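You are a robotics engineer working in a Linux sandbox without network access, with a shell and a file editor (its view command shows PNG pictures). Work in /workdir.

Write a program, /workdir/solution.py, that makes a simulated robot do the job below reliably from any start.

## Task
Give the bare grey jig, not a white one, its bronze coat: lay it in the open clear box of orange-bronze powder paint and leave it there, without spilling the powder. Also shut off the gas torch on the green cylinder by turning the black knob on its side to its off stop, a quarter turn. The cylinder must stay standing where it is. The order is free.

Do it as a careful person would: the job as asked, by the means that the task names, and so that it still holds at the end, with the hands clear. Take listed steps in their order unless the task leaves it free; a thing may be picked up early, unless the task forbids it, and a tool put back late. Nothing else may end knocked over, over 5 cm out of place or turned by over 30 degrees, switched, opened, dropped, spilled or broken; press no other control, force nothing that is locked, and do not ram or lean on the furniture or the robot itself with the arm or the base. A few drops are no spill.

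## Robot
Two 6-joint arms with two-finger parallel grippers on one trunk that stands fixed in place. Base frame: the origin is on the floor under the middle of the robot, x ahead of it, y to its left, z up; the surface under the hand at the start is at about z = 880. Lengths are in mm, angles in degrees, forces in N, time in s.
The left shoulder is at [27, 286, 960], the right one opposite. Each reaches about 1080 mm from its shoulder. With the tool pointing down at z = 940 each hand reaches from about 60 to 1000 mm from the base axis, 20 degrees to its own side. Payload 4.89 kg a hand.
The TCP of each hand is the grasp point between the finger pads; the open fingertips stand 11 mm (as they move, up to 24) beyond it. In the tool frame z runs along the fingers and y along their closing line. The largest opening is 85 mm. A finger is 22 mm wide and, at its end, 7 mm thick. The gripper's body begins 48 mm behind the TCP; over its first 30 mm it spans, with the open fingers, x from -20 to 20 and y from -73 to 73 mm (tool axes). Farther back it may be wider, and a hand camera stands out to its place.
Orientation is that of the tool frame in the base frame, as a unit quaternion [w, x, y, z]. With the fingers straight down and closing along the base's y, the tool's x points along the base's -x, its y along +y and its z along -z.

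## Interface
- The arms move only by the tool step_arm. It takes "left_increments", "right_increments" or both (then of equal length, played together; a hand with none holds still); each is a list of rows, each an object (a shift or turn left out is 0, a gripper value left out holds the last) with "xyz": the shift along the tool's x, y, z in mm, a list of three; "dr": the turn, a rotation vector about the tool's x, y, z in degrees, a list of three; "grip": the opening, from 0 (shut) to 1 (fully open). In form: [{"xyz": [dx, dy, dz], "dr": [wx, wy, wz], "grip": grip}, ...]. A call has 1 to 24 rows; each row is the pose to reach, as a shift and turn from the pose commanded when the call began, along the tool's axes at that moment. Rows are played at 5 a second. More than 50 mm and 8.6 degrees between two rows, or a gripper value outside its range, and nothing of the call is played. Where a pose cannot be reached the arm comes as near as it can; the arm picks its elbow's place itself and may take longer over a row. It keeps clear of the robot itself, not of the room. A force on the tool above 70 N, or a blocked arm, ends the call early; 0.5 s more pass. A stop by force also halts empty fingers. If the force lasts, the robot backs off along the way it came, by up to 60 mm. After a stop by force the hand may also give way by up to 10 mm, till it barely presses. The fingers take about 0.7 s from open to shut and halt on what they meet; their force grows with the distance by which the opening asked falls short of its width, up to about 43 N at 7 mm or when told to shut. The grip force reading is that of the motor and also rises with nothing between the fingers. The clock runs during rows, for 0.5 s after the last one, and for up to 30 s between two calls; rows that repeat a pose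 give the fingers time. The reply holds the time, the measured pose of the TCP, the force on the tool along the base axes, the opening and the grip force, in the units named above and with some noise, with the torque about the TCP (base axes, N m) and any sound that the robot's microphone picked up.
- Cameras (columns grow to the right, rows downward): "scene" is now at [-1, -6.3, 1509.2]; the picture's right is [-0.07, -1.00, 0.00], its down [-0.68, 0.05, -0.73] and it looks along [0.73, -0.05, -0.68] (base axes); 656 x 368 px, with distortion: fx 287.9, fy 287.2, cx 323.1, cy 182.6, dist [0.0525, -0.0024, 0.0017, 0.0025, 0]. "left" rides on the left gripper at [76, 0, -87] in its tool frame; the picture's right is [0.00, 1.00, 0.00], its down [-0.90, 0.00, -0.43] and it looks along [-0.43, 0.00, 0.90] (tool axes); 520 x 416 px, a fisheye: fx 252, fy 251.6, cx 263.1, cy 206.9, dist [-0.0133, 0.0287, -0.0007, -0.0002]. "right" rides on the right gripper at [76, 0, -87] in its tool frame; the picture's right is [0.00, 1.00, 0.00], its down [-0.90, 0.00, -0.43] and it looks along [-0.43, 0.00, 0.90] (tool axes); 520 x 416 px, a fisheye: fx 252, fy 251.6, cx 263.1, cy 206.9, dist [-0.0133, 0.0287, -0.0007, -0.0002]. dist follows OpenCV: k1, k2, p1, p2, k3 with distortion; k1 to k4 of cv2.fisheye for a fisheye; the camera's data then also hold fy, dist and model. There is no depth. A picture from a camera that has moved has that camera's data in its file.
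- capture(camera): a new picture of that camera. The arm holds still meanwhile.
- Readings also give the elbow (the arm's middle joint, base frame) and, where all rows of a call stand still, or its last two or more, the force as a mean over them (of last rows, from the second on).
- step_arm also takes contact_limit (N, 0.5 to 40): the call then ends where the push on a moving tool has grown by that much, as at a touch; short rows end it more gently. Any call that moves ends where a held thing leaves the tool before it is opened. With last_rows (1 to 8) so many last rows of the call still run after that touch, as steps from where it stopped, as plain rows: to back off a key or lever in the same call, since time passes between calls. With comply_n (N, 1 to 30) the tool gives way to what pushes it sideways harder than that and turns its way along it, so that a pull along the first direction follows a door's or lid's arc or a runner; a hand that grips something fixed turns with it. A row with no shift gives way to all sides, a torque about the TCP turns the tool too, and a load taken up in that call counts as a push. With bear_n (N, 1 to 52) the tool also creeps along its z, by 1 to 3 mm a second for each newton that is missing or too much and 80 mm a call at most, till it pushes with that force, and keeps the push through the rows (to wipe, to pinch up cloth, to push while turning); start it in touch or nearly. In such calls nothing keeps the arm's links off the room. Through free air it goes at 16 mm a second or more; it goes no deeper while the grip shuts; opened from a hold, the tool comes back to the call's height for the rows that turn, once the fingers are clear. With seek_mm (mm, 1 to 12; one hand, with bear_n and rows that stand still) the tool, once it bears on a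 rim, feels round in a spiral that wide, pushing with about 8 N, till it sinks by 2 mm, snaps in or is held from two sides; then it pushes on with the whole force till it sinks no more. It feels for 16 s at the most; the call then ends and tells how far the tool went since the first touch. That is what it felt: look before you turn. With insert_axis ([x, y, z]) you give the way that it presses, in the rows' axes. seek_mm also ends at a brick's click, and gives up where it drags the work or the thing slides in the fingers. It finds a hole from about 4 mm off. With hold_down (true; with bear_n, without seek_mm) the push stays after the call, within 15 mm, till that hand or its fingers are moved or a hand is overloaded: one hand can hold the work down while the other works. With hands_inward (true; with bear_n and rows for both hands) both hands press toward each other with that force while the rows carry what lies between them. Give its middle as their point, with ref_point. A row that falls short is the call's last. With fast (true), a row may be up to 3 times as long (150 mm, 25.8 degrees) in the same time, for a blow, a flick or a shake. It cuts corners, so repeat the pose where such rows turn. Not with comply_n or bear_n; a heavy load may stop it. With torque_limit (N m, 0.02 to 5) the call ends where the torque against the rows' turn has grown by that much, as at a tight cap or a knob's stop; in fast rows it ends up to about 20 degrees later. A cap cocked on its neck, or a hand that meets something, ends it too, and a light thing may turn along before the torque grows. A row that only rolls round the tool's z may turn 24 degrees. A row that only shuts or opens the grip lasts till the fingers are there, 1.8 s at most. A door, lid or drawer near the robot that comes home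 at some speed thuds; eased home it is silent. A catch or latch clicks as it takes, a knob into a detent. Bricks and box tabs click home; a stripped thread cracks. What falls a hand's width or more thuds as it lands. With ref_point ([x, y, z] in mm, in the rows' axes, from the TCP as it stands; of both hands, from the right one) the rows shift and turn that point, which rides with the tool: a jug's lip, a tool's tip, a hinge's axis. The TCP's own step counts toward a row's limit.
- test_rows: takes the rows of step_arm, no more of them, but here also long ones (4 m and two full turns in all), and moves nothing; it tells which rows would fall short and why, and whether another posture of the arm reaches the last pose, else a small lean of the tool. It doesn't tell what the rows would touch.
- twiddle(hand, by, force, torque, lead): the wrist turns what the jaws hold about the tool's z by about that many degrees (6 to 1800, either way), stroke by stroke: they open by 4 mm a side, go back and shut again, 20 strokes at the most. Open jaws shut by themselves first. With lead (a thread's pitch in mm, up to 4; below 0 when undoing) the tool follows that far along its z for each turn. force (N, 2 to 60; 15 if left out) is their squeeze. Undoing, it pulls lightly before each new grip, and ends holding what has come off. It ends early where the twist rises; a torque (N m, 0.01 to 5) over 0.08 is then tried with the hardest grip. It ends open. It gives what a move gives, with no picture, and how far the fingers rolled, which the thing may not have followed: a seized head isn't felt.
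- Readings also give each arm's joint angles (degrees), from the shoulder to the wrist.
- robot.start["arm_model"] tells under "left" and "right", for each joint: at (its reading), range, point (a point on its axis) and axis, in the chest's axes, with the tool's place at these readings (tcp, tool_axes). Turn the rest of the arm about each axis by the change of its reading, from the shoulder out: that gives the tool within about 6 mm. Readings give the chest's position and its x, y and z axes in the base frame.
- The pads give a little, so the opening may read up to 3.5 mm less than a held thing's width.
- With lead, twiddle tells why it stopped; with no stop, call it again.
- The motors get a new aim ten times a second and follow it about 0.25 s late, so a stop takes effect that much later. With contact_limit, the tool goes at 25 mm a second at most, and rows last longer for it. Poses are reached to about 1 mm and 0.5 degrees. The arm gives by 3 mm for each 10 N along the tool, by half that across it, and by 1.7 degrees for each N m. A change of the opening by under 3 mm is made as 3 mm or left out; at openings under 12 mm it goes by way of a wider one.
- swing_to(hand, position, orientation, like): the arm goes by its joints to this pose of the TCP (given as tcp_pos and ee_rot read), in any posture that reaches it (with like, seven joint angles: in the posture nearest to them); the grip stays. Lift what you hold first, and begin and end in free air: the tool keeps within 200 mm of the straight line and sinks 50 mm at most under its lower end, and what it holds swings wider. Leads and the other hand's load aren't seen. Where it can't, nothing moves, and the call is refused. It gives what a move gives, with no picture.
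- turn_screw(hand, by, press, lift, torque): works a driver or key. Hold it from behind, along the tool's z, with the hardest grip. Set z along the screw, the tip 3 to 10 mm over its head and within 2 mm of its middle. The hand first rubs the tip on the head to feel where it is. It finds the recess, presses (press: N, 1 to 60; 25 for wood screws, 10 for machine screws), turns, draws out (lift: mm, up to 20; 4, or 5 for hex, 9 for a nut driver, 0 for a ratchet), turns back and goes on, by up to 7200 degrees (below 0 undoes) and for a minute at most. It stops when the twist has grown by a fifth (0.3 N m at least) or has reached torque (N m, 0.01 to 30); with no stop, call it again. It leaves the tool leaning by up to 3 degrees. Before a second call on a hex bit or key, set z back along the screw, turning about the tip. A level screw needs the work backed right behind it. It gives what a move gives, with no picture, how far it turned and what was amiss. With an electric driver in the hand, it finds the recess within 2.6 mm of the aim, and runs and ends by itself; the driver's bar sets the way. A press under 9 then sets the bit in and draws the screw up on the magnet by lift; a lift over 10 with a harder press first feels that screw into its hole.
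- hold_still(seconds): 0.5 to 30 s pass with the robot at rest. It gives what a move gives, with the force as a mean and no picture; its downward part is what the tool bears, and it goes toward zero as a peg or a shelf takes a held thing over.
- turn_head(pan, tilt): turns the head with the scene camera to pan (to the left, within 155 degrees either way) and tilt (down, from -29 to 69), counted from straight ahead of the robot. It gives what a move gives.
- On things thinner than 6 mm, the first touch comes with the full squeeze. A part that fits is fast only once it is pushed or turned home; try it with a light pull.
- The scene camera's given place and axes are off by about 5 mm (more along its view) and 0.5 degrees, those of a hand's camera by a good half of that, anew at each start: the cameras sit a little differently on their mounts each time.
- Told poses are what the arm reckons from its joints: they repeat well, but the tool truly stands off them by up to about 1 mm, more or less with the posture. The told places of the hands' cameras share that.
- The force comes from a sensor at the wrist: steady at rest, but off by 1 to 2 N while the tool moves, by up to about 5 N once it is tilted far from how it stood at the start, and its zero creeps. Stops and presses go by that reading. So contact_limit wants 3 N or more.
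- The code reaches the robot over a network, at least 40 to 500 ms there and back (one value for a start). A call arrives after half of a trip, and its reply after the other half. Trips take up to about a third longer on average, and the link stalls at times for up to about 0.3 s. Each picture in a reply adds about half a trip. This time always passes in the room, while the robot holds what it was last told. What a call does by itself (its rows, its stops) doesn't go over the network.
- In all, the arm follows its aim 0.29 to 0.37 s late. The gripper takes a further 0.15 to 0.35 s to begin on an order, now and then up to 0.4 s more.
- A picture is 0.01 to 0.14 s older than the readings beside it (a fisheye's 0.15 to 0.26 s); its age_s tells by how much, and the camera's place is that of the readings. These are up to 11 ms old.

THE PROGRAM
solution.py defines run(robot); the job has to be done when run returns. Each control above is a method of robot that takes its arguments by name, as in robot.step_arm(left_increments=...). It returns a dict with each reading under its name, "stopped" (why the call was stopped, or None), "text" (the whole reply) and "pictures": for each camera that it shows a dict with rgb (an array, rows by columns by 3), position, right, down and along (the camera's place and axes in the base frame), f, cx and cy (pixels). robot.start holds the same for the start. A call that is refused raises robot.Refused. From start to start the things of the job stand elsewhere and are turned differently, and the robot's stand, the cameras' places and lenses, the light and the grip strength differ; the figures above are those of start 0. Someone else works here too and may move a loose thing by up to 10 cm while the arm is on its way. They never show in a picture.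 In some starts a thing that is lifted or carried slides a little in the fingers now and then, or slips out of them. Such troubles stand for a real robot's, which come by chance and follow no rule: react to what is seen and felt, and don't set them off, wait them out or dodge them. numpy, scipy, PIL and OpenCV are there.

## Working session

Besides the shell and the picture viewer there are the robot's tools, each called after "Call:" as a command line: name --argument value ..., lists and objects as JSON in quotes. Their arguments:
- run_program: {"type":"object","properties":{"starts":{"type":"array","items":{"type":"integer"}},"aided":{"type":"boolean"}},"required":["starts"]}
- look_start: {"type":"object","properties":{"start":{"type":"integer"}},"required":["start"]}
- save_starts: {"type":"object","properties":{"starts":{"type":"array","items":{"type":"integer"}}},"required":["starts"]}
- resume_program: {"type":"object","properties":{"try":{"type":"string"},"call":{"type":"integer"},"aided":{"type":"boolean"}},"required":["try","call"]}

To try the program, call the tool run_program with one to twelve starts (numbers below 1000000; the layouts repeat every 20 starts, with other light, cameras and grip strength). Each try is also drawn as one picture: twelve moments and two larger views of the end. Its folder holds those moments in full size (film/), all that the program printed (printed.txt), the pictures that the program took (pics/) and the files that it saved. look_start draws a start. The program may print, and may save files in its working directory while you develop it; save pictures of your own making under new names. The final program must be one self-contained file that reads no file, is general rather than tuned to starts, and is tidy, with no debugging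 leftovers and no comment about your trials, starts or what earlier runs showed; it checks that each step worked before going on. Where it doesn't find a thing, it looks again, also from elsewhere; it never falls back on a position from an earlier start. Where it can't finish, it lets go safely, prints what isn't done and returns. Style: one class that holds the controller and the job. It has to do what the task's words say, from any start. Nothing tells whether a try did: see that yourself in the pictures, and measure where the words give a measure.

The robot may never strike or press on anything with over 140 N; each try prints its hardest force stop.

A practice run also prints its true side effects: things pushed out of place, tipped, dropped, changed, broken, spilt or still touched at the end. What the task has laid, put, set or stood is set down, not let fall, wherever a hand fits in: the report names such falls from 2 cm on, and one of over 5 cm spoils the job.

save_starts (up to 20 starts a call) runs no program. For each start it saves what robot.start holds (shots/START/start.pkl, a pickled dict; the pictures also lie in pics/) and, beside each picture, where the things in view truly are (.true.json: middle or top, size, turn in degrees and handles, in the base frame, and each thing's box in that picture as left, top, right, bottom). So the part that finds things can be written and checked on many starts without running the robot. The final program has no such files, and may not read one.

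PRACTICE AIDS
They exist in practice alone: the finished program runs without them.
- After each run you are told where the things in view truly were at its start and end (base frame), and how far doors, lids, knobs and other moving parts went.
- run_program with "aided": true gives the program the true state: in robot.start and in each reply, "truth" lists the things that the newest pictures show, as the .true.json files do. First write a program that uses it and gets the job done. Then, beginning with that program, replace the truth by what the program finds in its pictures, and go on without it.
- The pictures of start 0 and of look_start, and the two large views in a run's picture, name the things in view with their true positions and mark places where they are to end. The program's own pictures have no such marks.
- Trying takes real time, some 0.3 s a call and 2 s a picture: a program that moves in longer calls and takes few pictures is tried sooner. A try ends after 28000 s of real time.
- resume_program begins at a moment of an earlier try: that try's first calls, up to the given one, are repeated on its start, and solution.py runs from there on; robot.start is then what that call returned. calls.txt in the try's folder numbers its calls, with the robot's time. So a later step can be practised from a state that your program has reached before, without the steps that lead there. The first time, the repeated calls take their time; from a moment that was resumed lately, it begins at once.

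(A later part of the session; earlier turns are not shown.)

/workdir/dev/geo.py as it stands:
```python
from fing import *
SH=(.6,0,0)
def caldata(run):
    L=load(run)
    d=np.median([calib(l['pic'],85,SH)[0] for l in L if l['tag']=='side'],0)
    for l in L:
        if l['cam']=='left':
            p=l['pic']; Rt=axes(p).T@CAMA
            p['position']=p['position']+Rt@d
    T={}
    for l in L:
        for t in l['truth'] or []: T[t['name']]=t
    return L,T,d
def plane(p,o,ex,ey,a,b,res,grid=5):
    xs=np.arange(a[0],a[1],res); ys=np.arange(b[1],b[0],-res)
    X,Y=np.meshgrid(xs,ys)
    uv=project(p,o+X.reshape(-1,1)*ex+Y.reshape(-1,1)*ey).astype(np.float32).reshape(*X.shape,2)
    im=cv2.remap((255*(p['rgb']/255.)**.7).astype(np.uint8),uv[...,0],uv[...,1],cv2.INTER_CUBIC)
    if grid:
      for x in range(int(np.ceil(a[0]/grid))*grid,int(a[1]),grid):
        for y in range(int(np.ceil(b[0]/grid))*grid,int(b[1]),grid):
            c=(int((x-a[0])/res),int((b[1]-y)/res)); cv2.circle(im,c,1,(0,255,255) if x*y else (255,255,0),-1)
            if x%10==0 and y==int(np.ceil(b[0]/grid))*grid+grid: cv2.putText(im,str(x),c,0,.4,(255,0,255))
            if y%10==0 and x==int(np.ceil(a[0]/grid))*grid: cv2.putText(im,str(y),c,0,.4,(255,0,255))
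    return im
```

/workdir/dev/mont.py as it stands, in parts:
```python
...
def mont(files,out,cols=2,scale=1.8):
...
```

Call:
run_program --starts '[1,4,7,9,10,12,17,18,3,8]' --aided true

```text
start 1: the program ran to its end; ended at 135 s after 98 calls; force stops 0; side effects: none; picture: runs/005_start1/film.png
truly, at the start (base frame, mm): bare jig middle [479.0, 175.0, 883.0], turned 173.0 degrees; bronze powder box middle [828.0, 25.0, 896.0], turned 39.0 degrees; gas valve knob middle [761.0, -132.0, 1076.0], turned to 90.0 degrees (shut 0.0, open 180.0); igniter button middle [762.0, -169.0, 1096.0], slid to -0.0 (shut 0.0, open 5.0); gas torch middle [769.0, -162.0, 1109.0], turned -75.0 degrees; locking forceps middle [694.0, 142.0, 886.0], turned -76.0 degrees; forceps ring handle middle [706.0, 163.0, 885.0], turned to 0.0 degrees (shut 0.0, open 24.0); bronze powder box lid middle [665.0, -230.0, 881.0], turned -70.0 degrees; propane cylinder middle [766.0, -154.0, 963.0], turned -75.0 degrees
truly, at the end (base frame, mm): bare jig middle [826.0, 29.0, 893.0], turned 29.0 degrees; bronze powder box middle [828.0, 25.0, 896.0], turned 39.0 degrees; gas valve knob middle [763.0, -131.0, 1076.0], turned to 0.9 degrees (shut 0.0, open 180.0); powder box latch middle [879.0, 67.0, 891.0], turned to 115.0 degrees (shut 0.0, open 115.0); powder box latch middle [777.0, -17.0, 891.0], turned to 115.0 degrees (shut 0.0, open 115.0); jig middle [732.0, 36.0, 889.0], turned -76.0 degrees; powder box latch middle [870.0, 173.0, 902.0], turned to -0.0 degrees (shut 0.0, open 115.0); propane cylinder middle [768.0, -153.0, 963.0], turned -77.0 degrees; gas torch middle [770.0, -162.0, 1109.0], turned -77.0 degrees; pearl white powder box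 lid middle [866.0, 223.0, 903.0], turned -86.0 degrees; infrared thermometer middle [1020.0, 138.0, 911.0], turned -87.0 degrees; forceps ring handle middle [706.0, 163.0, 885.0], turned to 0.0 degrees (shut 0.0, open 24.0); locking forceps middle [694.0, 142.0, 886.0], turned -76.0 degrees; pearl white powder box middle [866.0, 223.0, 890.0], turned -86.0 degrees; igniter button middle [763.0, -168.0, 1096.0], slid to -0.0 (shut 0.0, open 5.0); injector plunger middle [1056.0, -3.0, 906.0], slid to -0.0 (shut 0.0, open 125.0)
truly, parts that move: gas valve knob turns from 0 (shut) to 180 (open) degrees: 90 at the start, 0.8 to 90 on the way, 0.9 at the end; igniter button slides from 0 (shut) to 5 (open) mm: -0 at the start, -0 to -0 on the way, -0 at the end; forceps ring handle turns from 0 (shut) to 24 (open) degrees: 0 at the start, 0 to 0 on the way, 0 at the end; bead box lid turns from 0 (shut) to 110 (open) degrees: -0 at the start, -0 to -0 on the way, -0 at the end; powder box latch turns from 0 (shut) to 115 (open) degrees: 115 at the start, 115 to 115 on the way, 115 at the end; powder box latch turns from 0 (shut) to 115 (open) degrees: 115 at the start, 115 to 115 on the way, 115 at the end; powder box latch turns from 0 (shut) to 115 (open) degrees: 115 at the start, 115 to 115 on the way, 115 at the end; powder box latch turns from 0 (shut) to 115 (open) degrees: -0 at the start, -0 to -0 on the way, -0 at the end
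STOP stopped in row 10 (left hand): the force on the tool changed by as much as was asked; the commanded pose now lies on the row's line, as far along as the tool got
STOP stopped in row 16 (left hand): the force on the tool changed by as much as was asked; the commanded pose now lies on the row's line, as far along as the tool got

start 4: the program ran to its end; ended at 156 s after 96 calls; force stops 0; side effects: none; picture: runs/005_start4/film.png
truly, at the start (base frame, mm): bare jig middle [356.0, 37.0, 883.0], turned -104.0 degrees; bronze powder box middle [759.0, 201.0, 896.0], turned -4.0 degrees; gas valve knob middle [711.0, -32.0, 1076.0], turned to 90.0 degrees (shut 0.0, open 180.0); igniter button middle [712.0, -69.0, 1096.0], slid to -0.0 (shut 0.0, open 5.0); gas torch middle [719.0, -62.0, 1109.0], turned -75.0 degrees; bronze powder box lid middle [615.0, -130.0, 881.0], turned -70.0 degrees; propane cylinder middle [716.0, -54.0, 963.0], turned -75.0 degrees; locking forceps middle [644.0, 242.0, 886.0], turned -76.0 degrees; forceps ring handle middle [656.0, 263.0, 885.0], turned to 0.0 degrees (shut 0.0, open 24.0); teaspoon middle [585.0, -320.0, 887.0], turned -82.0 degrees; jig middle [632.0, -300.0, 887.0], turned -85.0 degrees; jig middle [663.0, -298.0, 887.0], turned -89.0 degrees; jig tray middle [670.0, -335.0, 887.0], turned -86.0 degrees
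truly, at the end (base frame, mm): bare jig middle [759.0, 200.0, 890.0], turned -6.0 degrees; bronze powder box middle [759.0, 201.0, 896.0], turned -4.0 degrees; gas valve knob middle [710.0, -32.0, 1076.0], turned to 0.8 degrees (shut 0.0, open 180.0); powder box latch middle [825.0, 196.0, 891.0], turned to 115.0 degrees (shut 0.0, open 115.0); powder box latch middle [820.0, 273.0, 902.0], turned to -0.0 degrees (shut 0.0, open 115.0); powder box latch middle [693.0, 206.0, 891.0], turned to 115.0 degrees (shut 0.0, open 115.0); jig middle [682.0, 136.0, 889.0], turned -76.0 degrees; pearl white powder box lid middle [816.0, 323.0, 903.0], turned -86.0 degrees; pearl white powder box middle [816.0, 323.0, 890.0], turned -86.0 degrees; forceps ring handle middle [656.0, 263.0, 885.0], turned to 0.0 degrees (shut 0.0, open 24.0); locking forceps middle [644.0, 242.0, 886.0], turned -76.0 degrees; powder box latch middle [813.0, 373.0, 902.0], turned to -0.0 degrees (shut 0.0, open 115.0); infrared thermometer middle [970.0, 238.0, 911.0], turned -87.0 degrees; silicone heat pad middle [999.0, 237.0, 883.0], turned -87.0 degrees; propane cylinder middle [716.0, -54.0, 963.0], turned -75.0 degrees; silicone heat pad middle [1005.0, 239.0, 890.0], turned -87.0 degrees
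truly, parts that move: gas valve knob turns from 0 (shut) to 180 (open) degrees: 90 at the start, 0.7 to 90.2 on the way, 0.8 at the end; igniter button slides from 0 (shut) to 5 (open) mm: -0 at the start, -0 to -0 on the way, -0 at the end; forceps ring handle turns from 0 (shut) to 24 (open) degrees: 0 at the start, 0 to 0 on the way, 0 at the end; bead box lid turns from 0 (shut) to 110 (open) degrees: -0 at the start, -0 to -0 on the way, -0 at the end; powder box latch turns from 0 (shut) to 115 (open) degrees: 115 at the start, 115 to 115 on the way, 115 at the end; powder box latch turns from 0 (shut) to 115 (open) degrees: 115 at the start, 115 to 115 on the way, 115 at the end; powder box latch turns from 0 (shut) to 115 (open) degrees: -0 at the start, -0 to -0 on the way, -0 at the end; injector plunger slides from 0 (shut) to 125 (open) mm: -0 at the start, -0 to -0 on the way, -0 at the end
STOP stopped in row 10 (left hand): the force on the tool changed by as much as was asked; the commanded pose now lies on the row's line, as far along as the tool got
STOP stopped in row 16 (left hand): the force on the tool changed by as much as was asked; the commanded pose now lies on the row's line, as far along as the tool got

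start 7: the program ran to its end; ended at 168 s after 97 calls; force stops 0; side effects: none; picture: runs/005_start7/film.png
truly, at the start (base frame, mm): bare jig middle [460.0, -67.0, 883.0], turned 122.0 degrees; bronze powder box middle [802.0, 85.0, 896.0], turned -84.0 degrees; gas valve knob middle [761.0, -32.0, 1076.0], turned to 90.0 degrees (shut 0.0, open 180.0); gas torch middle [769.0, -62.0, 1109.0], turned -75.0 degrees; teaspoon middle [635.0, -320.0, 887.0], turned -82.0 degrees; bronze powder box lid middle [665.0, -130.0, 881.0], turned -70.0 degrees; jig middle [682.0, -300.0, 887.0], turned -85.0 degrees; jig middle [713.0, -298.0, 887.0], turned -89.0 degrees; propane cylinder middle [766.0, -54.0, 963.0], turned -75.0 degrees; jig middle [689.0, -367.0, 887.0], turned -81.0 degrees; jig tray middle [720.0, -335.0, 887.0], turned -86.0 degrees; jig middle [719.0, -365.0, 887.0], turned -87.0 degrees
truly, at the end (base frame, mm): bare jig middle [803.0, 86.0, 889.0], turned -83.0 degrees; bronze powder box middle [802.0, 85.0, 896.0], turned -84.0 degrees; gas valve knob middle [761.0, -32.0, 1076.0], turned to 0.6 degrees (shut 0.0, open 180.0); powder box latch middle [809.0, 20.0, 891.0], turned to 115.0 degrees (shut 0.0, open 115.0); propane cylinder middle [767.0, -54.0, 963.0], turned -76.0 degrees; powder box latch middle [795.0, 151.0, 891.0], turned to 115.0 degrees (shut 0.0, open 115.0); gas torch middle [770.0, -62.0, 1109.0], turned -76.0 degrees; jig middle [732.0, 136.0, 889.0], turned -76.0 degrees; igniter button middle [762.0, -69.0, 1096.0], slid to -0.0 (shut 0.0, open 5.0); powder box latch middle [870.0, 273.0, 902.0], turned to -0.0 degrees (shut 0.0, open 115.0); forceps ring handle middle [706.0, 263.0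, 885.0], turned to 0.0 degrees (shut 0.0, open 24.0); locking forceps middle [694.0, 242.0, 886.0], turned -76.0 degrees; sand tub middle [1032.0, -51.0, 936.0], turned -85.0 degrees; bronze powder box lid middle [665.0, -130.0, 881.0], turned -70.0 degrees; injector plunger middle [1056.0, 97.0, 906.0], slid to -0.0 (shut 0.0, open 125.0); infrared thermometer middle [1020.0, 238.0, 911.0], turned -87.0 degrees
truly, parts that move: gas valve knob turns from 0 (shut) to 180 (open) degrees: 90 at the start, 0.5 to 90 on the way, 0.6 at the end; forceps ring handle turns from 0 (shut) to 24 (open) degrees: 0 at the start, 0 to 0 on the way, 0 at the end; bead box lid turns from 0 (shut) to 110 (open) degrees: -0 at the start, -0 to -0 on the way, -0 at the end; igniter button slides from 0 (shut) to 5 (open) mm: -0 at the start, -0 to -0 on the way, -0 at the end; powder box latch turns from 0 (shut) to 115 (open) degrees: 115 at the start, 115 to 115 on the way, 115 at the end; powder box latch turns from 0 (shut) to 115 (open) degrees: 115 at the start, 115 to 115 on the way, 115 at the end; powder box latch turns from 0 (shut) to 115 (open) degrees: 115 at the start, 115 to 115 on the way, 115 at the end; powder box latch turns from 0 (shut) to 115 (open) degrees: -0 at the start, -0 to -0 on the way, -0 at the end
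STOP stopped in row 10 (left hand): the force on the tool changed by as much as was asked; the commanded pose now lies on the row's line, as far along as the tool got
STOP stopped in row 16 (left hand): the force on the tool changed by as much as was asked; the commanded pose now lies on the row's line, as far along as the tool got

start 9: the program ran to its end; ended at 161 s after 97 calls; force stops 0; side effects: none; picture: runs/005_start9/film.png
truly, at the start (base frame, mm): bare jig middle [501.0, -59.0, 883.0], turned -55.0 degrees; bronze powder box middle [652.0, 58.0, 896.0], turned -158.0 degrees; gas valve knob middle [811.0, -32.0, 1076.0], turned to 90.0 degrees (shut 0.0, open 180.0); igniter button middle [812.0, -69.0, 1096.0], slid to -0.0 (shut 0.0, open 5.0); gas torch middle [819.0, -62.0, 1109.0], turned -75.0 degrees; teaspoon middle [685.0, -320.0, 887.0], turned -82.0 degrees; jig middle [732.0, -301.0, 887.0], turned -85.0 degrees; bronze powder box lid middle [715.0, -130.0, 881.0], turned -70.0 degrees; jig middle [763.0, -298.0, 887.0], turned -89.0 degrees; jig middle [739.0, -367.0, 887.0], turned -81.0 degrees; jig tray middle [770.0, -335.0, 887.0], turned -86.0 degrees; jig middle [769.0, -365.0, 887.0], turned -87.0 degrees; propane cylinder middle [816.0, -54.0, 963.0], turned -75.0 degrees
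truly, at the end (base frame, mm): bare jig middle [651.0, 61.0, 895.0], turned 14.0 degrees; bronze powder box middle [652.0, 58.0, 896.0], turned -158.0 degrees; gas valve knob middle [810.0, -32.0, 1076.0], turned to 1.3 degrees (shut 0.0, open 180.0); powder box latch middle [713.0, 82.0, 891.0], turned to 115.0 degrees (shut 0.0, open 115.0); powder box latch middle [591.0, 33.0, 891.0], turned to 115.0 degrees (shut 0.0, open 115.0); jig middle [782.0, 136.0, 889.0], turned -76.0 degrees; propane cylinder middle [816.0, -54.0, 963.0], turned -74.0 degrees; gas torch middle [819.0, -62.0, 1109.0], turned -74.0 degrees; bronze powder box lid middle [715.0, -130.0, 881.0], turned -70.0 degrees; locking forceps middle [744.0, 242.0, 886.0], turned -76.0 degrees; forceps ring handle middle [756.0, 263.0, 885.0], turned to 0.0 degrees (shut 0.0, open 24.0); pearl white powder box lid middle [916.0, 323.0, 903.0], turned -86.0 degrees; pearl white powder box middle [916.0, 323.0, 890.0], turned -86.0 degrees; jig middle [732.0, -301.0, 887.0], turned -85.0 degrees; jig middle [763.0, -298.0, 887.0], turned -89.0 degrees; teaspoon middle [685.0, -320.0, 887.0], turned -82.0 degrees
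truly, parts that move: gas valve knob turns from 0 (shut) to 180 (open) degrees: 90 at the start, 1.2 to 90 on the way, 1.3 at the end; igniter button slides from 0 (shut) to 5 (open) mm: -0 at the start, -0 to -0 on the way, -0 at the end; forceps ring handle turns from 0 (shut) to 24 (open) degrees: 0 at the start, 0 to 0 on the way, 0 at the end; bead box lid turns from 0 (shut) to 110 (open) degrees: -0 at the start, -0 to -0 on the way, -0 at the end; powder box latch turns from 0 (shut) to 115 (open) degrees: 115 at the start, 115 to 115 on the way, 115 at the end; powder box latch turns from 0 (shut) to 115 (open) degrees: 115 at the start, 115 to 115 on the way, 115 at the end; powder box latch turns from 0 (shut) to 115 (open) degrees: 115 at the start, 115 to 115 on the way, 115 at the end; powder box latch turns from 0 (shut) to 115 (open) degrees: -0 at the start, -0 to -0 on the way, -0 at the end
STOP stopped in row 10 (left hand): the force on the tool changed by as much as was asked; the commanded pose now lies on the row's line, as far along as the tool got
STOP stopped in row 15 (left hand): the force on the tool changed by as much as was asked; the commanded pose now lies on the row's line, as far along as the tool got

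start 10: the program ran to its end; ended at 131 s after 96 calls; force stops 0; side effects: none; picture: runs/005_start10/film.png
truly, at the start (base frame, mm): bare jig middle [526.0, 10.0, 883.0], turned -9.0 degrees; bronze powder box middle [780.0, 67.0, 896.0], turned 164.0 degrees; gas valve knob middle [711.0, -82.0, 1076.0], turned to 90.0 degrees (shut 0.0, open 180.0); igniter button middle [712.0, -119.0, 1096.0], slid to -0.0 (shut 0.0, open 5.0); gas torch middle [719.0, -112.0, 1109.0], turned -75.0 degrees; locking forceps middle [644.0, 192.0, 886.0], turned -76.0 degrees; forceps ring handle middle [656.0, 213.0, 885.0], turned to 0.0 degrees (shut 0.0, open 24.0); jig middle [682.0, 86.0, 889.0], turned -76.0 degrees
truly, at the end (base frame, mm): bare jig middle [779.0, 67.0, 889.0], turned -19.0 degrees; bronze powder box middle [780.0, 67.0, 896.0], turned 164.0 degrees; gas valve knob middle [711.0, -82.0, 1076.0], turned to 0.2 degrees (shut 0.0, open 180.0); powder box latch middle [844.0, 49.0, 891.0], turned to 115.0 degrees (shut 0.0, open 115.0); powder box latch middle [716.0, 85.0, 891.0], turned to 115.0 degrees (shut 0.0, open 115.0); jig middle [682.0, 86.0, 889.0], turned -76.0 degrees; propane cylinder middle [717.0, -104.0, 963.0], turned -75.0 degrees; powder box latch middle [820.0, 223.0, 902.0], turned to -0.0 degrees (shut 0.0, open 115.0); gas torch middle [719.0, -112.0, 1109.0], turned -75.0 degrees; infrared thermometer middle [970.0, 188.0, 911.0], turned -87.0 degrees; injector plunger middle [1006.0, 47.0, 906.0], slid to -0.0 (shut 0.0, open 125.0); pearl white powder box lid middle [816.0, 273.0, 903.0], turned -86.0 degrees; forceps ring handle middle [656.0, 213.0, 885.0], turned to 0.0 degrees (shut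 0.0, open 24.0); injector plunger middle [1010.0, 73.0, 906.0], slid to -0.0 (shut 0.0, open 125.0); locking forceps middle [644.0, 192.0, 886.0], turned -76.0 degrees; pearl white powder box middle [816.0, 273.0, 890.0], turned -86.0 degrees
truly, parts that move: gas valve knob turns from 0 (shut) to 180 (open) degrees: 90 at the start, 0.1 to 90 on the way, 0.2 at the end; igniter button slides from 0 (shut) to 5 (open) mm: -0 at the start, -0 to -0 on the way, -0 at the end; forceps ring handle turns from 0 (shut) to 24 (open) degrees: 0 at the start, 0 to 0 on the way, 0 at the end; bead box lid turns from 0 (shut) to 110 (open) degrees: -0 at the start, -0 to -0 on the way, -0 at the end; microwave door turns from 0 (shut) to 100 (open) degrees: 0 at the start, 0 to 0 on the way, 0 at the end; powder box latch turns from 0 (shut) to 115 (open) degrees: 115 at the start, 115 to 115 on the way, 115 at the end; powder box latch turns from 0 (shut) to 115 (open) degrees: 115 at the start, 115 to 115 on the way, 115 at the end; powder box latch turns from 0 (shut) to 115 (open) degrees: -0 at the start, -0 to -0 on the way, -0 at the end
STOP stopped in row 10 (left hand): the force on the tool changed by as much as was asked; the commanded pose now lies on the row's line, as far along as the tool got
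STOP stopped in row 16 (left hand): the force on the tool changed by as much as was asked; the commanded pose now lies on the row's line, as far along as the tool got

start 12: the program crashed; ended at 28 s after 25 calls; force stops 0; side effects: none; picture: runs/005_start12/film.png
truly, at the start (base frame, mm): bare jig middle [475.0, 189.0, 883.0], turned 118.0 degrees; bronze powder box middle [565.0, 38.0, 896.0], turned 0.0 degrees; gas valve knob middle [711.0, -32.0, 1076.0], turned to 90.0 degrees (shut 0.0, open 180.0); igniter button middle [712.0, -69.0, 1096.0], slid to -0.0 (shut 0.0, open 5.0); gas torch middle [719.0, -62.0, 1109.0], turned -75.0 degrees
truly, at the end (base frame, mm): bare jig middle [475.0, 189.0, 883.0], turned 118.0 degrees; bronze powder box middle [565.0, 38.0, 896.0], turned 0.0 degrees; gas valve knob middle [711.0, -32.0, 1076.0], turned to 90.0 degrees (shut 0.0, open 180.0); gas torch middle [719.0, -62.0, 1109.0], turned -75.0 degrees; igniter button middle [712.0, -69.0, 1096.0], slid to -0.0 (shut 0.0, open 5.0); powder box latch middle [631.0, 37.0, 891.0], turned to 115.0 degrees (shut 0.0, open 115.0); jig middle [682.0, 136.0, 889.0], turned -76.0 degrees; propane cylinder middle [716.0, -54.0, 963.0], turned -75.0 degrees; locking forceps middle [644.0, 242.0, 886.0], turned -76.0 degrees; forceps ring handle middle [656.0, 263.0, 885.0], turned to 0.0 degrees (shut 0.0, open 24.0); bronze powder box lid middle [615.0, -130.0, 881.0], turned -70.0 degrees
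truly, parts that move: gas valve knob turns from 0 (shut) to 180 (open) degrees: 90 at the start, 90 to 90 on the way, 90 at the end; igniter button slides from 0 (shut) to 5 (open) mm: -0 at the start, -0 to -0 on the way, -0 at the end; forceps ring handle turns from 0 (shut) to 24 (open) degrees: 0 at the start, 0 to 0 on the way, 0 at the end; bead box lid turns from 0 (shut) to 110 (open) degrees: -0 at the start, -0 to -0 on the way, -0 at the end; powder box latch turns from 0 (shut) to 115 (open) degrees: 115 at the start, 115 to 115 on the way, 115 at the end; powder box latch turns from 0 (shut) to 115 (open) degrees: 115 at the start, 115 to 115 on the way, 115 at the end; powder box latch turns from 0 (shut) to 115 (open) degrees: 115 at the start, 115 to 115 on the way, 115 at the end; powder box latch turns from 0 (shut) to 115 (open) degrees: -0 at the start, -0 to -0 on the way, -0 at the end
Traceback (most recent call last):
  File "solution.py", line 77, in run
    b.swing('left', K + ax * 130 + [-60, 0, 100], Rk, [15, 35, 0, 60, 10, -31, 0])
    ~~~~~~~^^^^^^^^^^^^^^^^^^^^^^^^^^^^^^^^^^^^^^^^^^^^^^^^^^^^^^^^^^^^^^^^^^^^^^^
  File "solution.py", line 49, in swing
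    return s.take(s.robot.swing_to(hand=h, position=list(map(float, p)), orientation=[q[3], q[0], q[1], q[2]], like=like))
                  ~~~~~~~~~~~~~~~~^^^^^^^^^^^^^^^^^^^^^^^^^^^^^^^^^^^^^^^^^^^^^^^^^^^^^^^^^^^^^^^^^^^^^^^^^^^^^^^^^^^^^^^
Refused: it found no way there; nothing moved

start 17: the program ran to its end; ended at 170 s after 96 calls; force stops 0; side effects: none; picture: runs/005_start17/film.png
truly, at the start (base frame, mm): bare jig middle [585.0, 165.0, 883.0], turned 49.0 degrees; bronze powder box middle [867.0, 148.0, 896.0], turned 82.0 degrees; gas valve knob middle [811.0, -32.0, 1076.0], turned to 90.0 degrees (shut 0.0, open 180.0)
truly, at the end (base frame, mm): bare jig middle [865.0, 151.0, 893.0], turned -93.0 degrees; bronze powder box middle [867.0, 148.0, 896.0], turned 82.0 degrees; gas valve knob middle [811.0, -31.0, 1076.0], turned to 1.5 degrees (shut 0.0, open 180.0); powder box latch middle [858.0, 82.0, 891.0], turned to 115.0 degrees (shut 0.0, open 115.0); powder box latch middle [876.0, 213.0, 891.0], turned to 115.0 degrees (shut 0.0, open 115.0); jig middle [782.0, 136.0, 889.0], turned -76.0 degrees; powder box latch middle [920.0, 273.0, 902.0], turned to -0.0 degrees (shut 0.0, open 115.0); propane cylinder middle [817.0, -54.0, 963.0], turned -75.0 degrees; gas torch middle [819.0, -62.0, 1109.0], turned -75.0 degrees; forceps ring handle middle [756.0, 263.0, 885.0], turned to 0.0 degrees (shut 0.0, open 24.0); locking forceps middle [744.0, 242.0, 886.0], turned -76.0 degrees; pearl white powder box lid middle [916.0, 323.0, 903.0], turned -86.0 degrees; pearl white powder box middle [916.0, 323.0, 890.0], turned -86.0 degrees; infrared thermometer middle [1070.0, 238.0, 911.0], turned -87.0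 degrees; thermometer trigger middle [1076.0, 239.0, 911.0], slid to -0.0 (shut 0.0, open 4.0); injector plunger middle [1106.0, 96.0, 906.0], slid to -0.0 (shut 0.0, open 125.0)
truly, parts that move: gas valve knob turns from 0 (shut) to 180 (open) degrees: 90 at the start, 1.4 to 90 on the way, 1.5 at the end; forceps ring handle turns from 0 (shut) to 24 (open) degrees: 0 at the start, 0 to 0 on the way, 0 at the end; bead box lid turns from 0 (shut) to 110 (open) degrees: -0 at the start, -0 to -0 on the way, -0 at the end; igniter button slides from 0 (shut) to 5 (open) mm: -0 at the start, -0 to -0 on the way, -0 at the end; powder box latch turns from 0 (shut) to 115 (open) degrees: 115 at the start, 115 to 115 on the way, 115 at the end; injector plunger slides from 0 (shut) to 125 (open) mm: -0 at the start, -0 to -0 on the way, -0 at the end; powder box latch turns from 0 (shut) to 115 (open) degrees: 115 at the start, 115 to 115 on the way, 115 at the end; powder box latch turns from 0 (shut) to 115 (open) degrees: 115 at the start, 115 to 115 on the way, 115 at the end
STOP stopped in row 10 (left hand): the force on the tool changed by as much as was asked; the commanded pose now lies on the row's line, as far along as the tool got
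STOP stopped in row 16 (left hand): the force on the tool changed by as much as was asked; the commanded pose now lies on the row's line, as far along as the tool got

start 18: the program ran to its end; ended at 142 s after 97 calls; force stops 0; side effects: none; picture: runs/005_start18/film.png
truly, at the start (base frame, mm): bare jig middle [538.0, -5.0, 883.0], turned 94.0 degrees; bronze powder box middle [852.0, 20.0, 896.0], turned -91.0 degrees; gas valve knob middle [761.0, -82.0, 1076.0], turned to 90.0 degrees (shut 0.0, open 180.0); gas torch middle [769.0, -112.0, 1109.0], turned -75.0 degrees; bronze powder box lid middle [665.0, -180.0, 881.0], turned -70.0 degrees; propane cylinder middle [766.0, -104.0, 963.0], turned -75.0 degrees
truly, at the end (base frame, mm): bare jig middle [849.0, 16.0, 895.0], turned -77.0 degrees; bronze powder box middle [852.0, 20.0, 896.0], turned -91.0 degrees; gas valve knob middle [760.0, -82.0, 1076.0], turned to 1.3 degrees (shut 0.0, open 180.0); powder box latch middle [851.0, -46.0, 891.0], turned to 115.0 degrees (shut 0.0, open 115.0); powder box latch middle [853.0, 86.0, 891.0], turned to 115.0 degrees (shut 0.0, open 115.0); propane cylinder middle [766.0, -104.0, 963.0], turned -74.0 degrees; jig middle [732.0, 86.0, 889.0], turned -76.0 degrees; gas torch middle [769.0, -112.0, 1109.0], turned -74.0 degrees; igniter button middle [761.0, -119.0, 1096.0], slid to -0.0 (shut 0.0, open 5.0); sand tub middle [1032.0, -101.0, 936.0], turned -85.0 degrees; injector plunger middle [1056.0, 47.0, 906.0], slid to -0.0 (shut 0.0, open 125.0); injector plunger middle [1060.0, 73.0, 906.0], slid to -0.0 (shut 0.0, open 125.0); infrared thermometer middle [1020.0, 188.0, 911.0], turned -87.0 degrees; rubber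 seal ring middle [1069.0, 97.0, 895.0], turned -90.0 degrees; bait injector middle [1106.0, 49.0, 906.0], turned -87.0 degrees; forceps ring handle middle [706.0, 213.0, 885.0], turned to 0.0 degrees (shut 0.0, open 24.0)
truly, parts that move: gas valve knob turns from 0 (shut) to 180 (open) degrees: 90 at the start, 1.3 to 90 on the way, 1.3 at the end; forceps ring handle turns from 0 (shut) to 24 (open) degrees: 0 at the start, 0 to 0 on the way, 0 at the end; bead box lid turns from 0 (shut) to 110 (open) degrees: -0 at the start, -0 to -0 on the way, -0 at the end; igniter button slides from 0 (shut) to 5 (open) mm: -0 at the start, -0 to -0 on the way, -0 at the end; powder box latch turns from 0 (shut) to 115 (open) degrees: 115 at the start, 115 to 115 on the way, 115 at the end; powder box latch turns from 0 (shut) to 115 (open) degrees: 115 at the start, 115 to 115 on the way, 115 at the end; powder box latch turns from 0 (shut) to 115 (open) degrees: -0 at the start, -0 to -0 on the way, -0 at the end; powder box latch turns from 0 (shut) to 115 (open) degrees: 115 at the start, 115 to 115 on the way, 115 at the end
STOP stopped in row 10 (left hand): the force on the tool changed by as much as was asked; the commanded pose now lies on the row's line, as far along as the tool got
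STOP stopped in row 16 (left hand): the force on the tool changed by as much as was asked; the commanded pose now lies on the row's line, as far along as the tool got

start 3: the program ran to its end; ended at 155 s after 96 calls; force stops 0; side effects: none; picture: runs/005_start3/film.png
truly, at the start (base frame, mm): bare jig middle [549.0, 23.0, 888.0], turned -110.0 degrees; bronze powder box middle [818.0, 118.0, 896.0], turned 76.0 degrees; gas valve knob middle [761.0, -32.0, 1076.0], turned to 90.0 degrees (shut 0.0, open 180.0); igniter button middle [762.0, -69.0, 1096.0], slid to -0.0 (shut 0.0, open 5.0); gas torch middle [769.0, -62.0, 1109.0], turned -75.0 degrees; bronze powder box lid middle [665.0, -130.0, 881.0], turned -70.0 degrees
truly, at the end (base frame, mm): bare jig middle [821.0, 117.0, 893.0], turned -111.0 degrees; bronze powder box middle [818.0, 118.0, 896.0], turned 76.0 degrees; gas valve knob middle [760.0, -32.0, 1076.0], turned to 0.3 degrees (shut 0.0, open 180.0); powder box latch middle [802.0, 54.0, 891.0], turned to 115.0 degrees (shut 0.0, open 115.0); powder box latch middle [834.0, 182.0, 891.0], turned to 115.0 degrees (shut 0.0, open 115.0); jig middle [732.0, 136.0, 889.0], turned -76.0 degrees; propane cylinder middle [766.0, -54.0, 963.0], turned -75.0 degrees; gas torch middle [769.0, -62.0, 1109.0], turned -75.0 degrees; igniter button middle [762.0, -69.0, 1096.0], slid to -0.0 (shut 0.0, open 5.0); powder box latch middle [870.0, 273.0, 902.0], turned to -0.0 degrees (shut 0.0, open 115.0); forceps ring handle middle [706.0, 263.0, 885.0], turned to 0.0 degrees (shut 0.0, open 24.0); locking forceps middle [694.0, 242.0, 886.0], turned -76.0 degrees; pearl white powder box lid middle [866.0, 323.0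, 903.0], turned -86.0 degrees; infrared thermometer middle [1020.0, 238.0, 911.0], turned -87.0 degrees; pearl white powder box middle [866.0, 323.0, 890.0], turned -86.0 degrees; injector plunger middle [1056.0, 97.0, 906.0], slid to -0.0 (shut 0.0, open 125.0)
truly, parts that move: gas valve knob turns from 0 (shut) to 180 (open) degrees: 90 at the start, 0.2 to 90.1 on the way, 0.3 at the end; igniter button slides from 0 (shut) to 5 (open) mm: -0 at the start, -0 to -0 on the way, -0 at the end; forceps ring handle turns from 0 (shut) to 24 (open) degrees: 0 at the start, 0 to 0 on the way, 0 at the end; bead box lid turns from 0 (shut) to 110 (open) degrees: -0 at the start, -0 to -0 on the way, -0 at the end; powder box latch turns from 0 (shut) to 115 (open) degrees: 115 at the start, -0 to 115 on the way, -0 at the end; powder box latch turns from 0 (shut) to 115 (open) degrees: 115 at the start, 115 to 115 on the way, 115 at the end; powder box latch turns from 0 (shut) to 115 (open) degrees: 115 at the start, 115 to 115 on the way, 115 at the end; powder box latch turns from 0 (shut) to 115 (open) degrees: -0 at the start, -0 to -0 on the way, -0 at the end
STOP stopped in row 10 (left hand): the force on the tool changed by as much as was asked; the commanded pose now lies on the row's line, as far along as the tool got
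STOP stopped in row 16 (left hand): the force on the tool changed by as much as was asked; the commanded pose now lies on the row's line, as far along as the tool got

start 8: the program crashed; ended at 31 s after 25 calls; force stops 0; side effects: none; picture: runs/005_start8/film.png
truly, at the start (base frame, mm): bare jig middle [589.0, -92.0, 888.0], turned -77.0 degrees; bronze powder box middle [833.0, 143.0, 896.0], turned 58.0 degrees; gas valve knob middle [761.0, -82.0, 1076.0], turned to 90.0 degrees (shut 0.0, open 180.0); igniter button middle [762.0, -119.0, 1096.0], slid to -0.0 (shut 0.0, open 5.0)
truly, at the end (base frame, mm): bare jig middle [589.0, -92.0, 888.0], turned -77.0 degrees; bronze powder box middle [833.0, 143.0, 896.0], turned 58.0 degrees; gas valve knob middle [761.0, -82.0, 1076.0], turned to 90.0 degrees (shut 0.0, open 180.0); gas torch middle [769.0, -112.0, 1109.0], turned -75.0 degrees; igniter button middle [762.0, -119.0, 1096.0], slid to -0.0 (shut 0.0, open 5.0); jig middle [732.0, 86.0, 889.0], turned -76.0 degrees; propane cylinder middle [766.0, -104.0, 963.0], turned -75.0 degrees; locking forceps middle [694.0, 192.0, 886.0], turned -76.0 degrees; forceps ring handle middle [706.0, 213.0, 885.0], turned to 0.0 degrees (shut 0.0, open 24.0); powder box latch middle [798.0, 87.0, 891.0], turned to 115.0 degrees (shut 0.0, open 115.0); bronze powder box lid middle [665.0, -180.0, 881.0], turned -70.0 degrees
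truly, parts that move: gas valve knob turns from 0 (shut) to 180 (open) degrees: 90 at the start, 90 to 90 on the way, 90 at the end; igniter button slides from 0 (shut) to 5 (open) mm: -0 at the start, -0 to -0 on the way, -0 at the end; forceps ring handle turns from 0 (shut) to 24 (open) degrees: 0 at the start, 0 to 0 on the way, 0 at the end; bead box lid turns from 0 (shut) to 110 (open) degrees: -0 at the start, -0 to -0 on the way, -0 at the end; microwave door turns from 0 (shut) to 100 (open) degrees: 0 at the start, 0 to 0 on the way, 0 at the end; powder box latch turns from 0 (shut) to 115 (open) degrees: 115 at the start, 115 to 115 on the way, 115 at the end; powder box latch turns from 0 (shut) to 115 (open) degrees: 115 at the start, 115 to 115 on the way, 115 at the end; powder box latch turns from 0 (shut) to 115 (open) degrees: 115 at the start, 115 to 115 on the way, 115 at the end
Traceback (most recent call last):
  File "solution.py", line 77, in run
    b.swing('left', K + ax * 130 + [-60, 0, 100], Rk, [15, 35, 0, 60, 10, -31, 0])
    ~~~~~~~^^^^^^^^^^^^^^^^^^^^^^^^^^^^^^^^^^^^^^^^^^^^^^^^^^^^^^^^^^^^^^^^^^^^^^^
  File "solution.py", line 49, in swing
    return s.take(s.robot.swing_to(hand=h, position=list(map(float, p)), orientation=[q[3], q[0], q[1], q[2]], like=like))
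                  ~~~~~~~~~~~~~~~~^^^^^^^^^^^^^^^^^^^^^^^^^^^^^^^^^^^^^^^^^^^^^^^^^^^^^^^^^^^^^^^^^^^^^^^^^^^^^^^^^^^^^^^
Refused: it found no way there; nothing moved
```

```bash
cd /workdir; for f in runs/005_*/exp.txt; do echo $f; cat $f; done
```

```text
runs/005_start1/exp.txt
knob 0.06 [0.8 0.7 0.3] (26.0, 17.0) None 8.9 True turned 89.5 0.8 tq 0.061 0.098 0.041 0.029 stopped in row 9 (left hand): the torque grew by the amount asked; the commanded pose is n
   after 0.063 0.9 [2. 1. 0.]
jig 84 gx 12.0 touch 903.2 (16.8, 77, 3) 44.1
    [(16.8, 77, 3), (16.8, 77, 3), (16.8, 77, 3), (16.8, 77, 2), (16.8, 77, 2), (16.8, 77, 3), (16.8, 77, 2), (16.8, 77, 3), (16.8, 77, 3)]
   down 913.1 True (9.7, 14, 4) [-0.8, 0.1, 0.6]
   laid [ 1.  4. -3.] 893.0 22 [880.0, 907.0] [0. 0. 0.]
runs/005_start10/exp.txt
knob 0.06 [ 0.6 -0.6  0.3] (26.1, 18.0) None 9.9 True turned 90.2 0.2 tq 0.088 0.089 0.062 0.079 stopped in row 8 (left hand): the torque grew by the amount asked; the commanded pose is n
   after 0.095 0.2 [0. 0. 0.]
jig 84 gx 15.0 touch 903.0 (17.7, 86, 2) 32.4
    [(17.7, 86, 3), (17.7, 86, 3), (17.7, 86, 3), (17.7, 86, 3), (17.7, 86, 3), (17.7, 86, 2), (17.7, 86, 3), (17.7, 86, 2), (17.7, 86, 3)]
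   down 908.7 True (17.7, 85, 3) [0.1, -0.3, 2.1]
   laid [ 0.  0. -7.] 889.0 85 [880.0, 898.0] [0. 0. 0.]
runs/005_start17/exp.txt
knob 0.12 [ 0.6 -0.3 -0.2] (26.0, 17.3) None 9.5 True turned 91.1 1.5 tq 0.021 0.05 -0.002 -0.002 stopped in row 9 (left hand): the torque grew by the amount asked; the commanded pose is n
   after 0.023 1.5 [0. 1. 0.]
jig 84 gx 18.0 touch 902.9 (17.7, 83, 2) 30.6
    [(17.7, 83, 2), (17.7, 83, 2), (17.7, 83, 3), (17.3, 80, 4), (17.3, 80, 3), (17.3, 80, 3), (17.3, 80, 3), (17.3, 80, 4), (17.3, 80, 3)]
   down 908.8 True (9.7, 19, 10) [-0.5, -0.1, 0.3]
   laid [-3. -2. -3.] 893.0 5 [881.0, 905.0] [0. 0. 0.]
runs/005_start18/exp.txt
knob 0.06 [-0.4 -0.  -1.9] (26.0, 20.2) None 9.8 True turned 89.4 1.4 tq -0.067 -0.039 -0.101 -0.096 stopped in row 9 (left hand): the torque grew by the amount asked; the commanded pose is n
   after -0.067 1.3 [-1.  0.  0.]
jig 84 gx 15.0 touch 902.9 (17.6, 85, 2) 42.2
    [(17.6, 85, 3), (17.6, 85, 2), (17.6, 85, 3), (17.6, 86, 3), (17.6, 85, 2), (17.6, 85, 2), (17.6, 85, 2), (17.6, 85, 2), (17.2, 85, 4)]
   down 908.7 True (9.6, 18, 13) [-0.1, -0.2, 1.0]
   laid [ 4. -3. -1.] 895.0 40 [880.0, 910.0] [0. 0. 0.]
runs/005_start3/exp.txt
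knob 0.06 [ 0.6 -0.2  0.2] (25.9, 19.7) None 10.0 True turned 90.6 0.3 tq 0.007 0.044 -0.018 0.006 stopped in row 8 (left hand): the torque grew by the amount asked; the commanded pose is n
   after 0.002 0.3 [-1.  0.  0.]
jig 7 gx 18.0 touch 903.1 (9.6, 8, 7) 41.6
    [(9.6, 8, 7), (9.6, 8, 8), (9.6, 8, 7), (9.6, 8, 8), (9.6, 8, 7), (9.6, 8, 7), (9.6, 7, 7), (9.6, 8, 8), (9.6, 7, 7)]
   down 908.7 True (9.6, 7, 7) [0.0, 0.2, 2.0]
   laid [ 0.  3. -3.] 893.0 4 [881.0, 905.0] [0. 0. 0.]
runs/005_start4/exp.txt
knob 0.08 [ 0.4 -0.7  0.5] (26.0, 18.6) None 10.4 True turned 90.3 0.8 tq -0.125 -0.083 -0.143 -0.123 stopped in row 9 (left hand): the torque grew by the amount asked; the commanded pose is n
   after -0.11 0.8 [-1.  0.  0.]
jig 84 gx 12.0 touch 903.5 (17.6, 81, 3) 24.6
    [(17.6, 81, 3), (17.6, 81, 2), (17.6, 81, 2), (17.6, 81, 3), (17.2, 81, 2), (17.2, 81, 2), (17.2, 81, 2), (17.2, 81, 2), (17.2, 81, 2)]
   down 909.5 True (17.2, 80, 2) [-0.2, -0.2, 1.9]
   laid [ 0. -1. -6.] 890.0 77 [880.0, 900.0] [0. 0. 0.]
runs/005_start7/exp.txt
knob 0.12 [-0.2 -0.  -0.6] (26.0, 18.0) None 8.9 True turned 88.8 0.6 tq 0.033 0.05 0.006 0.039 stopped in row 8 (left hand): the torque grew by the amount asked; the commanded pose is n
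   after 0.026 0.6 [0. 0. 0.]
jig 84 gx 18.0 touch 902.9 (17.6, 82, 3) 31.9
    [(17.6, 82, 2), (17.6, 82, 2), (17.6, 82, 2), (17.6, 82, 3), (17.6, 82, 2), (17.6, 82, 2), (17.6, 82, 2), (17.6, 82, 3), (17.6, 82, 3)]
   down 908.8 True (17.6, 82, 3) [-0.9, -0.4, 1.8]
   laid [-1.  1. -7.] 889.0 83 [881.0, 898.0] [0. 0. 0.]
runs/005_start9/exp.txt
knob 0.12 [ 1.3  0.1 -0.9] (26.5, 18.9) None 8.9 True turned 89.8 1.3 tq -0.013 0.0 -0.019 -0.026 stopped in row 9 (left hand): the torque grew by the amount asked; the commanded pose is n
   after -0.017 1.3 [-1.  0.  0.]
jig 84 gx 12.0 touch 902.9 (17.6, 82, 2) 23.5
    [(17.6, 82, 4), (17.6, 82, 2), (17.6, 82, 3), (17.6, 82, 3), (17.6, 82, 3), (17.6, 82, 3), (17.6, 82, 3), (17.6, 82, 3), (17.2, 82, 4)]
   down 912.8 True (9.8, 16, 8) [0.5, -0.5, -0.2]
   laid [ 0.  3. -1.] 895.0 2 [884.0, 906.0] [0. 0. 0.]
```

```bash
cd /workdir/dev; cat >> geo.py <<'E'
def runs(pat='00[45]_*'): return [f.split('/')[-2] for f in sorted(glob.glob(f'/workdir/runs/{pat}/log.pkl'))]
def load(run): return pickle.load(open(f'/workdir/runs/{run}/log.pkl','rb'))
def first_truth(L):
    T={}
    for l in L[::-1]:
        for t in l['truth'] or []: T[t['name']]=t
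    return T
E
python3 -c "
from geo import *
Z=np.array([0,0,1.]); rows=[]
for run in runs():
    L,_,d=caldata(run); T=first_truth(L); j=T['bare jig']; a=np.radians(j['yaw']); ex=np.array([np.cos(a),np.sin(a),0]); ey=np.cross(Z,ex)
    c=np.r_[j['centre'][:2],884.5]; row=[]
    sv=sorted([l for l in L if l['tag']=='survey'],key=lambda l:abs(l['pic']['position'][1]-c[1]))
    for l in [L[1]]+sv[:2]+[l for l in L if l['tag']=='jig'][:2]:
        row.append(plane(l['pic'],c,ex,ey,(-45,45),(-22,22),.4,0))
    def chroma(im):
        f=np.log(cv2.GaussianBlur(im.astype(np.float32),(0,0),1.5)+10); c=f[...,2]-f[...,0]; return np.repeat(np.clip(128+(c-np.median(c))*600,0,255)[...,None],3,2).astype(np.uint8)
    row+= [chroma(row[1]),chroma(row[3])]
    w=np.array(T['gas valve knob']['centre'])+[-29,168,0]; w[2]=886; a=np.radians(-76); ex=np.array([np.cos(a),np.sin(a),0]); ey=np.cross(Z,ex)
    row.append(plane([l for l in L if l['tag']=='white'][0]['pic'],w,ex,ey,(-45,45),(-22,22),.4,0))
    rows.append(np.hstack(row))
mont([np.vstack(rows)],'../pics/a.png',1,1)
"
```

```text
(no output)
```

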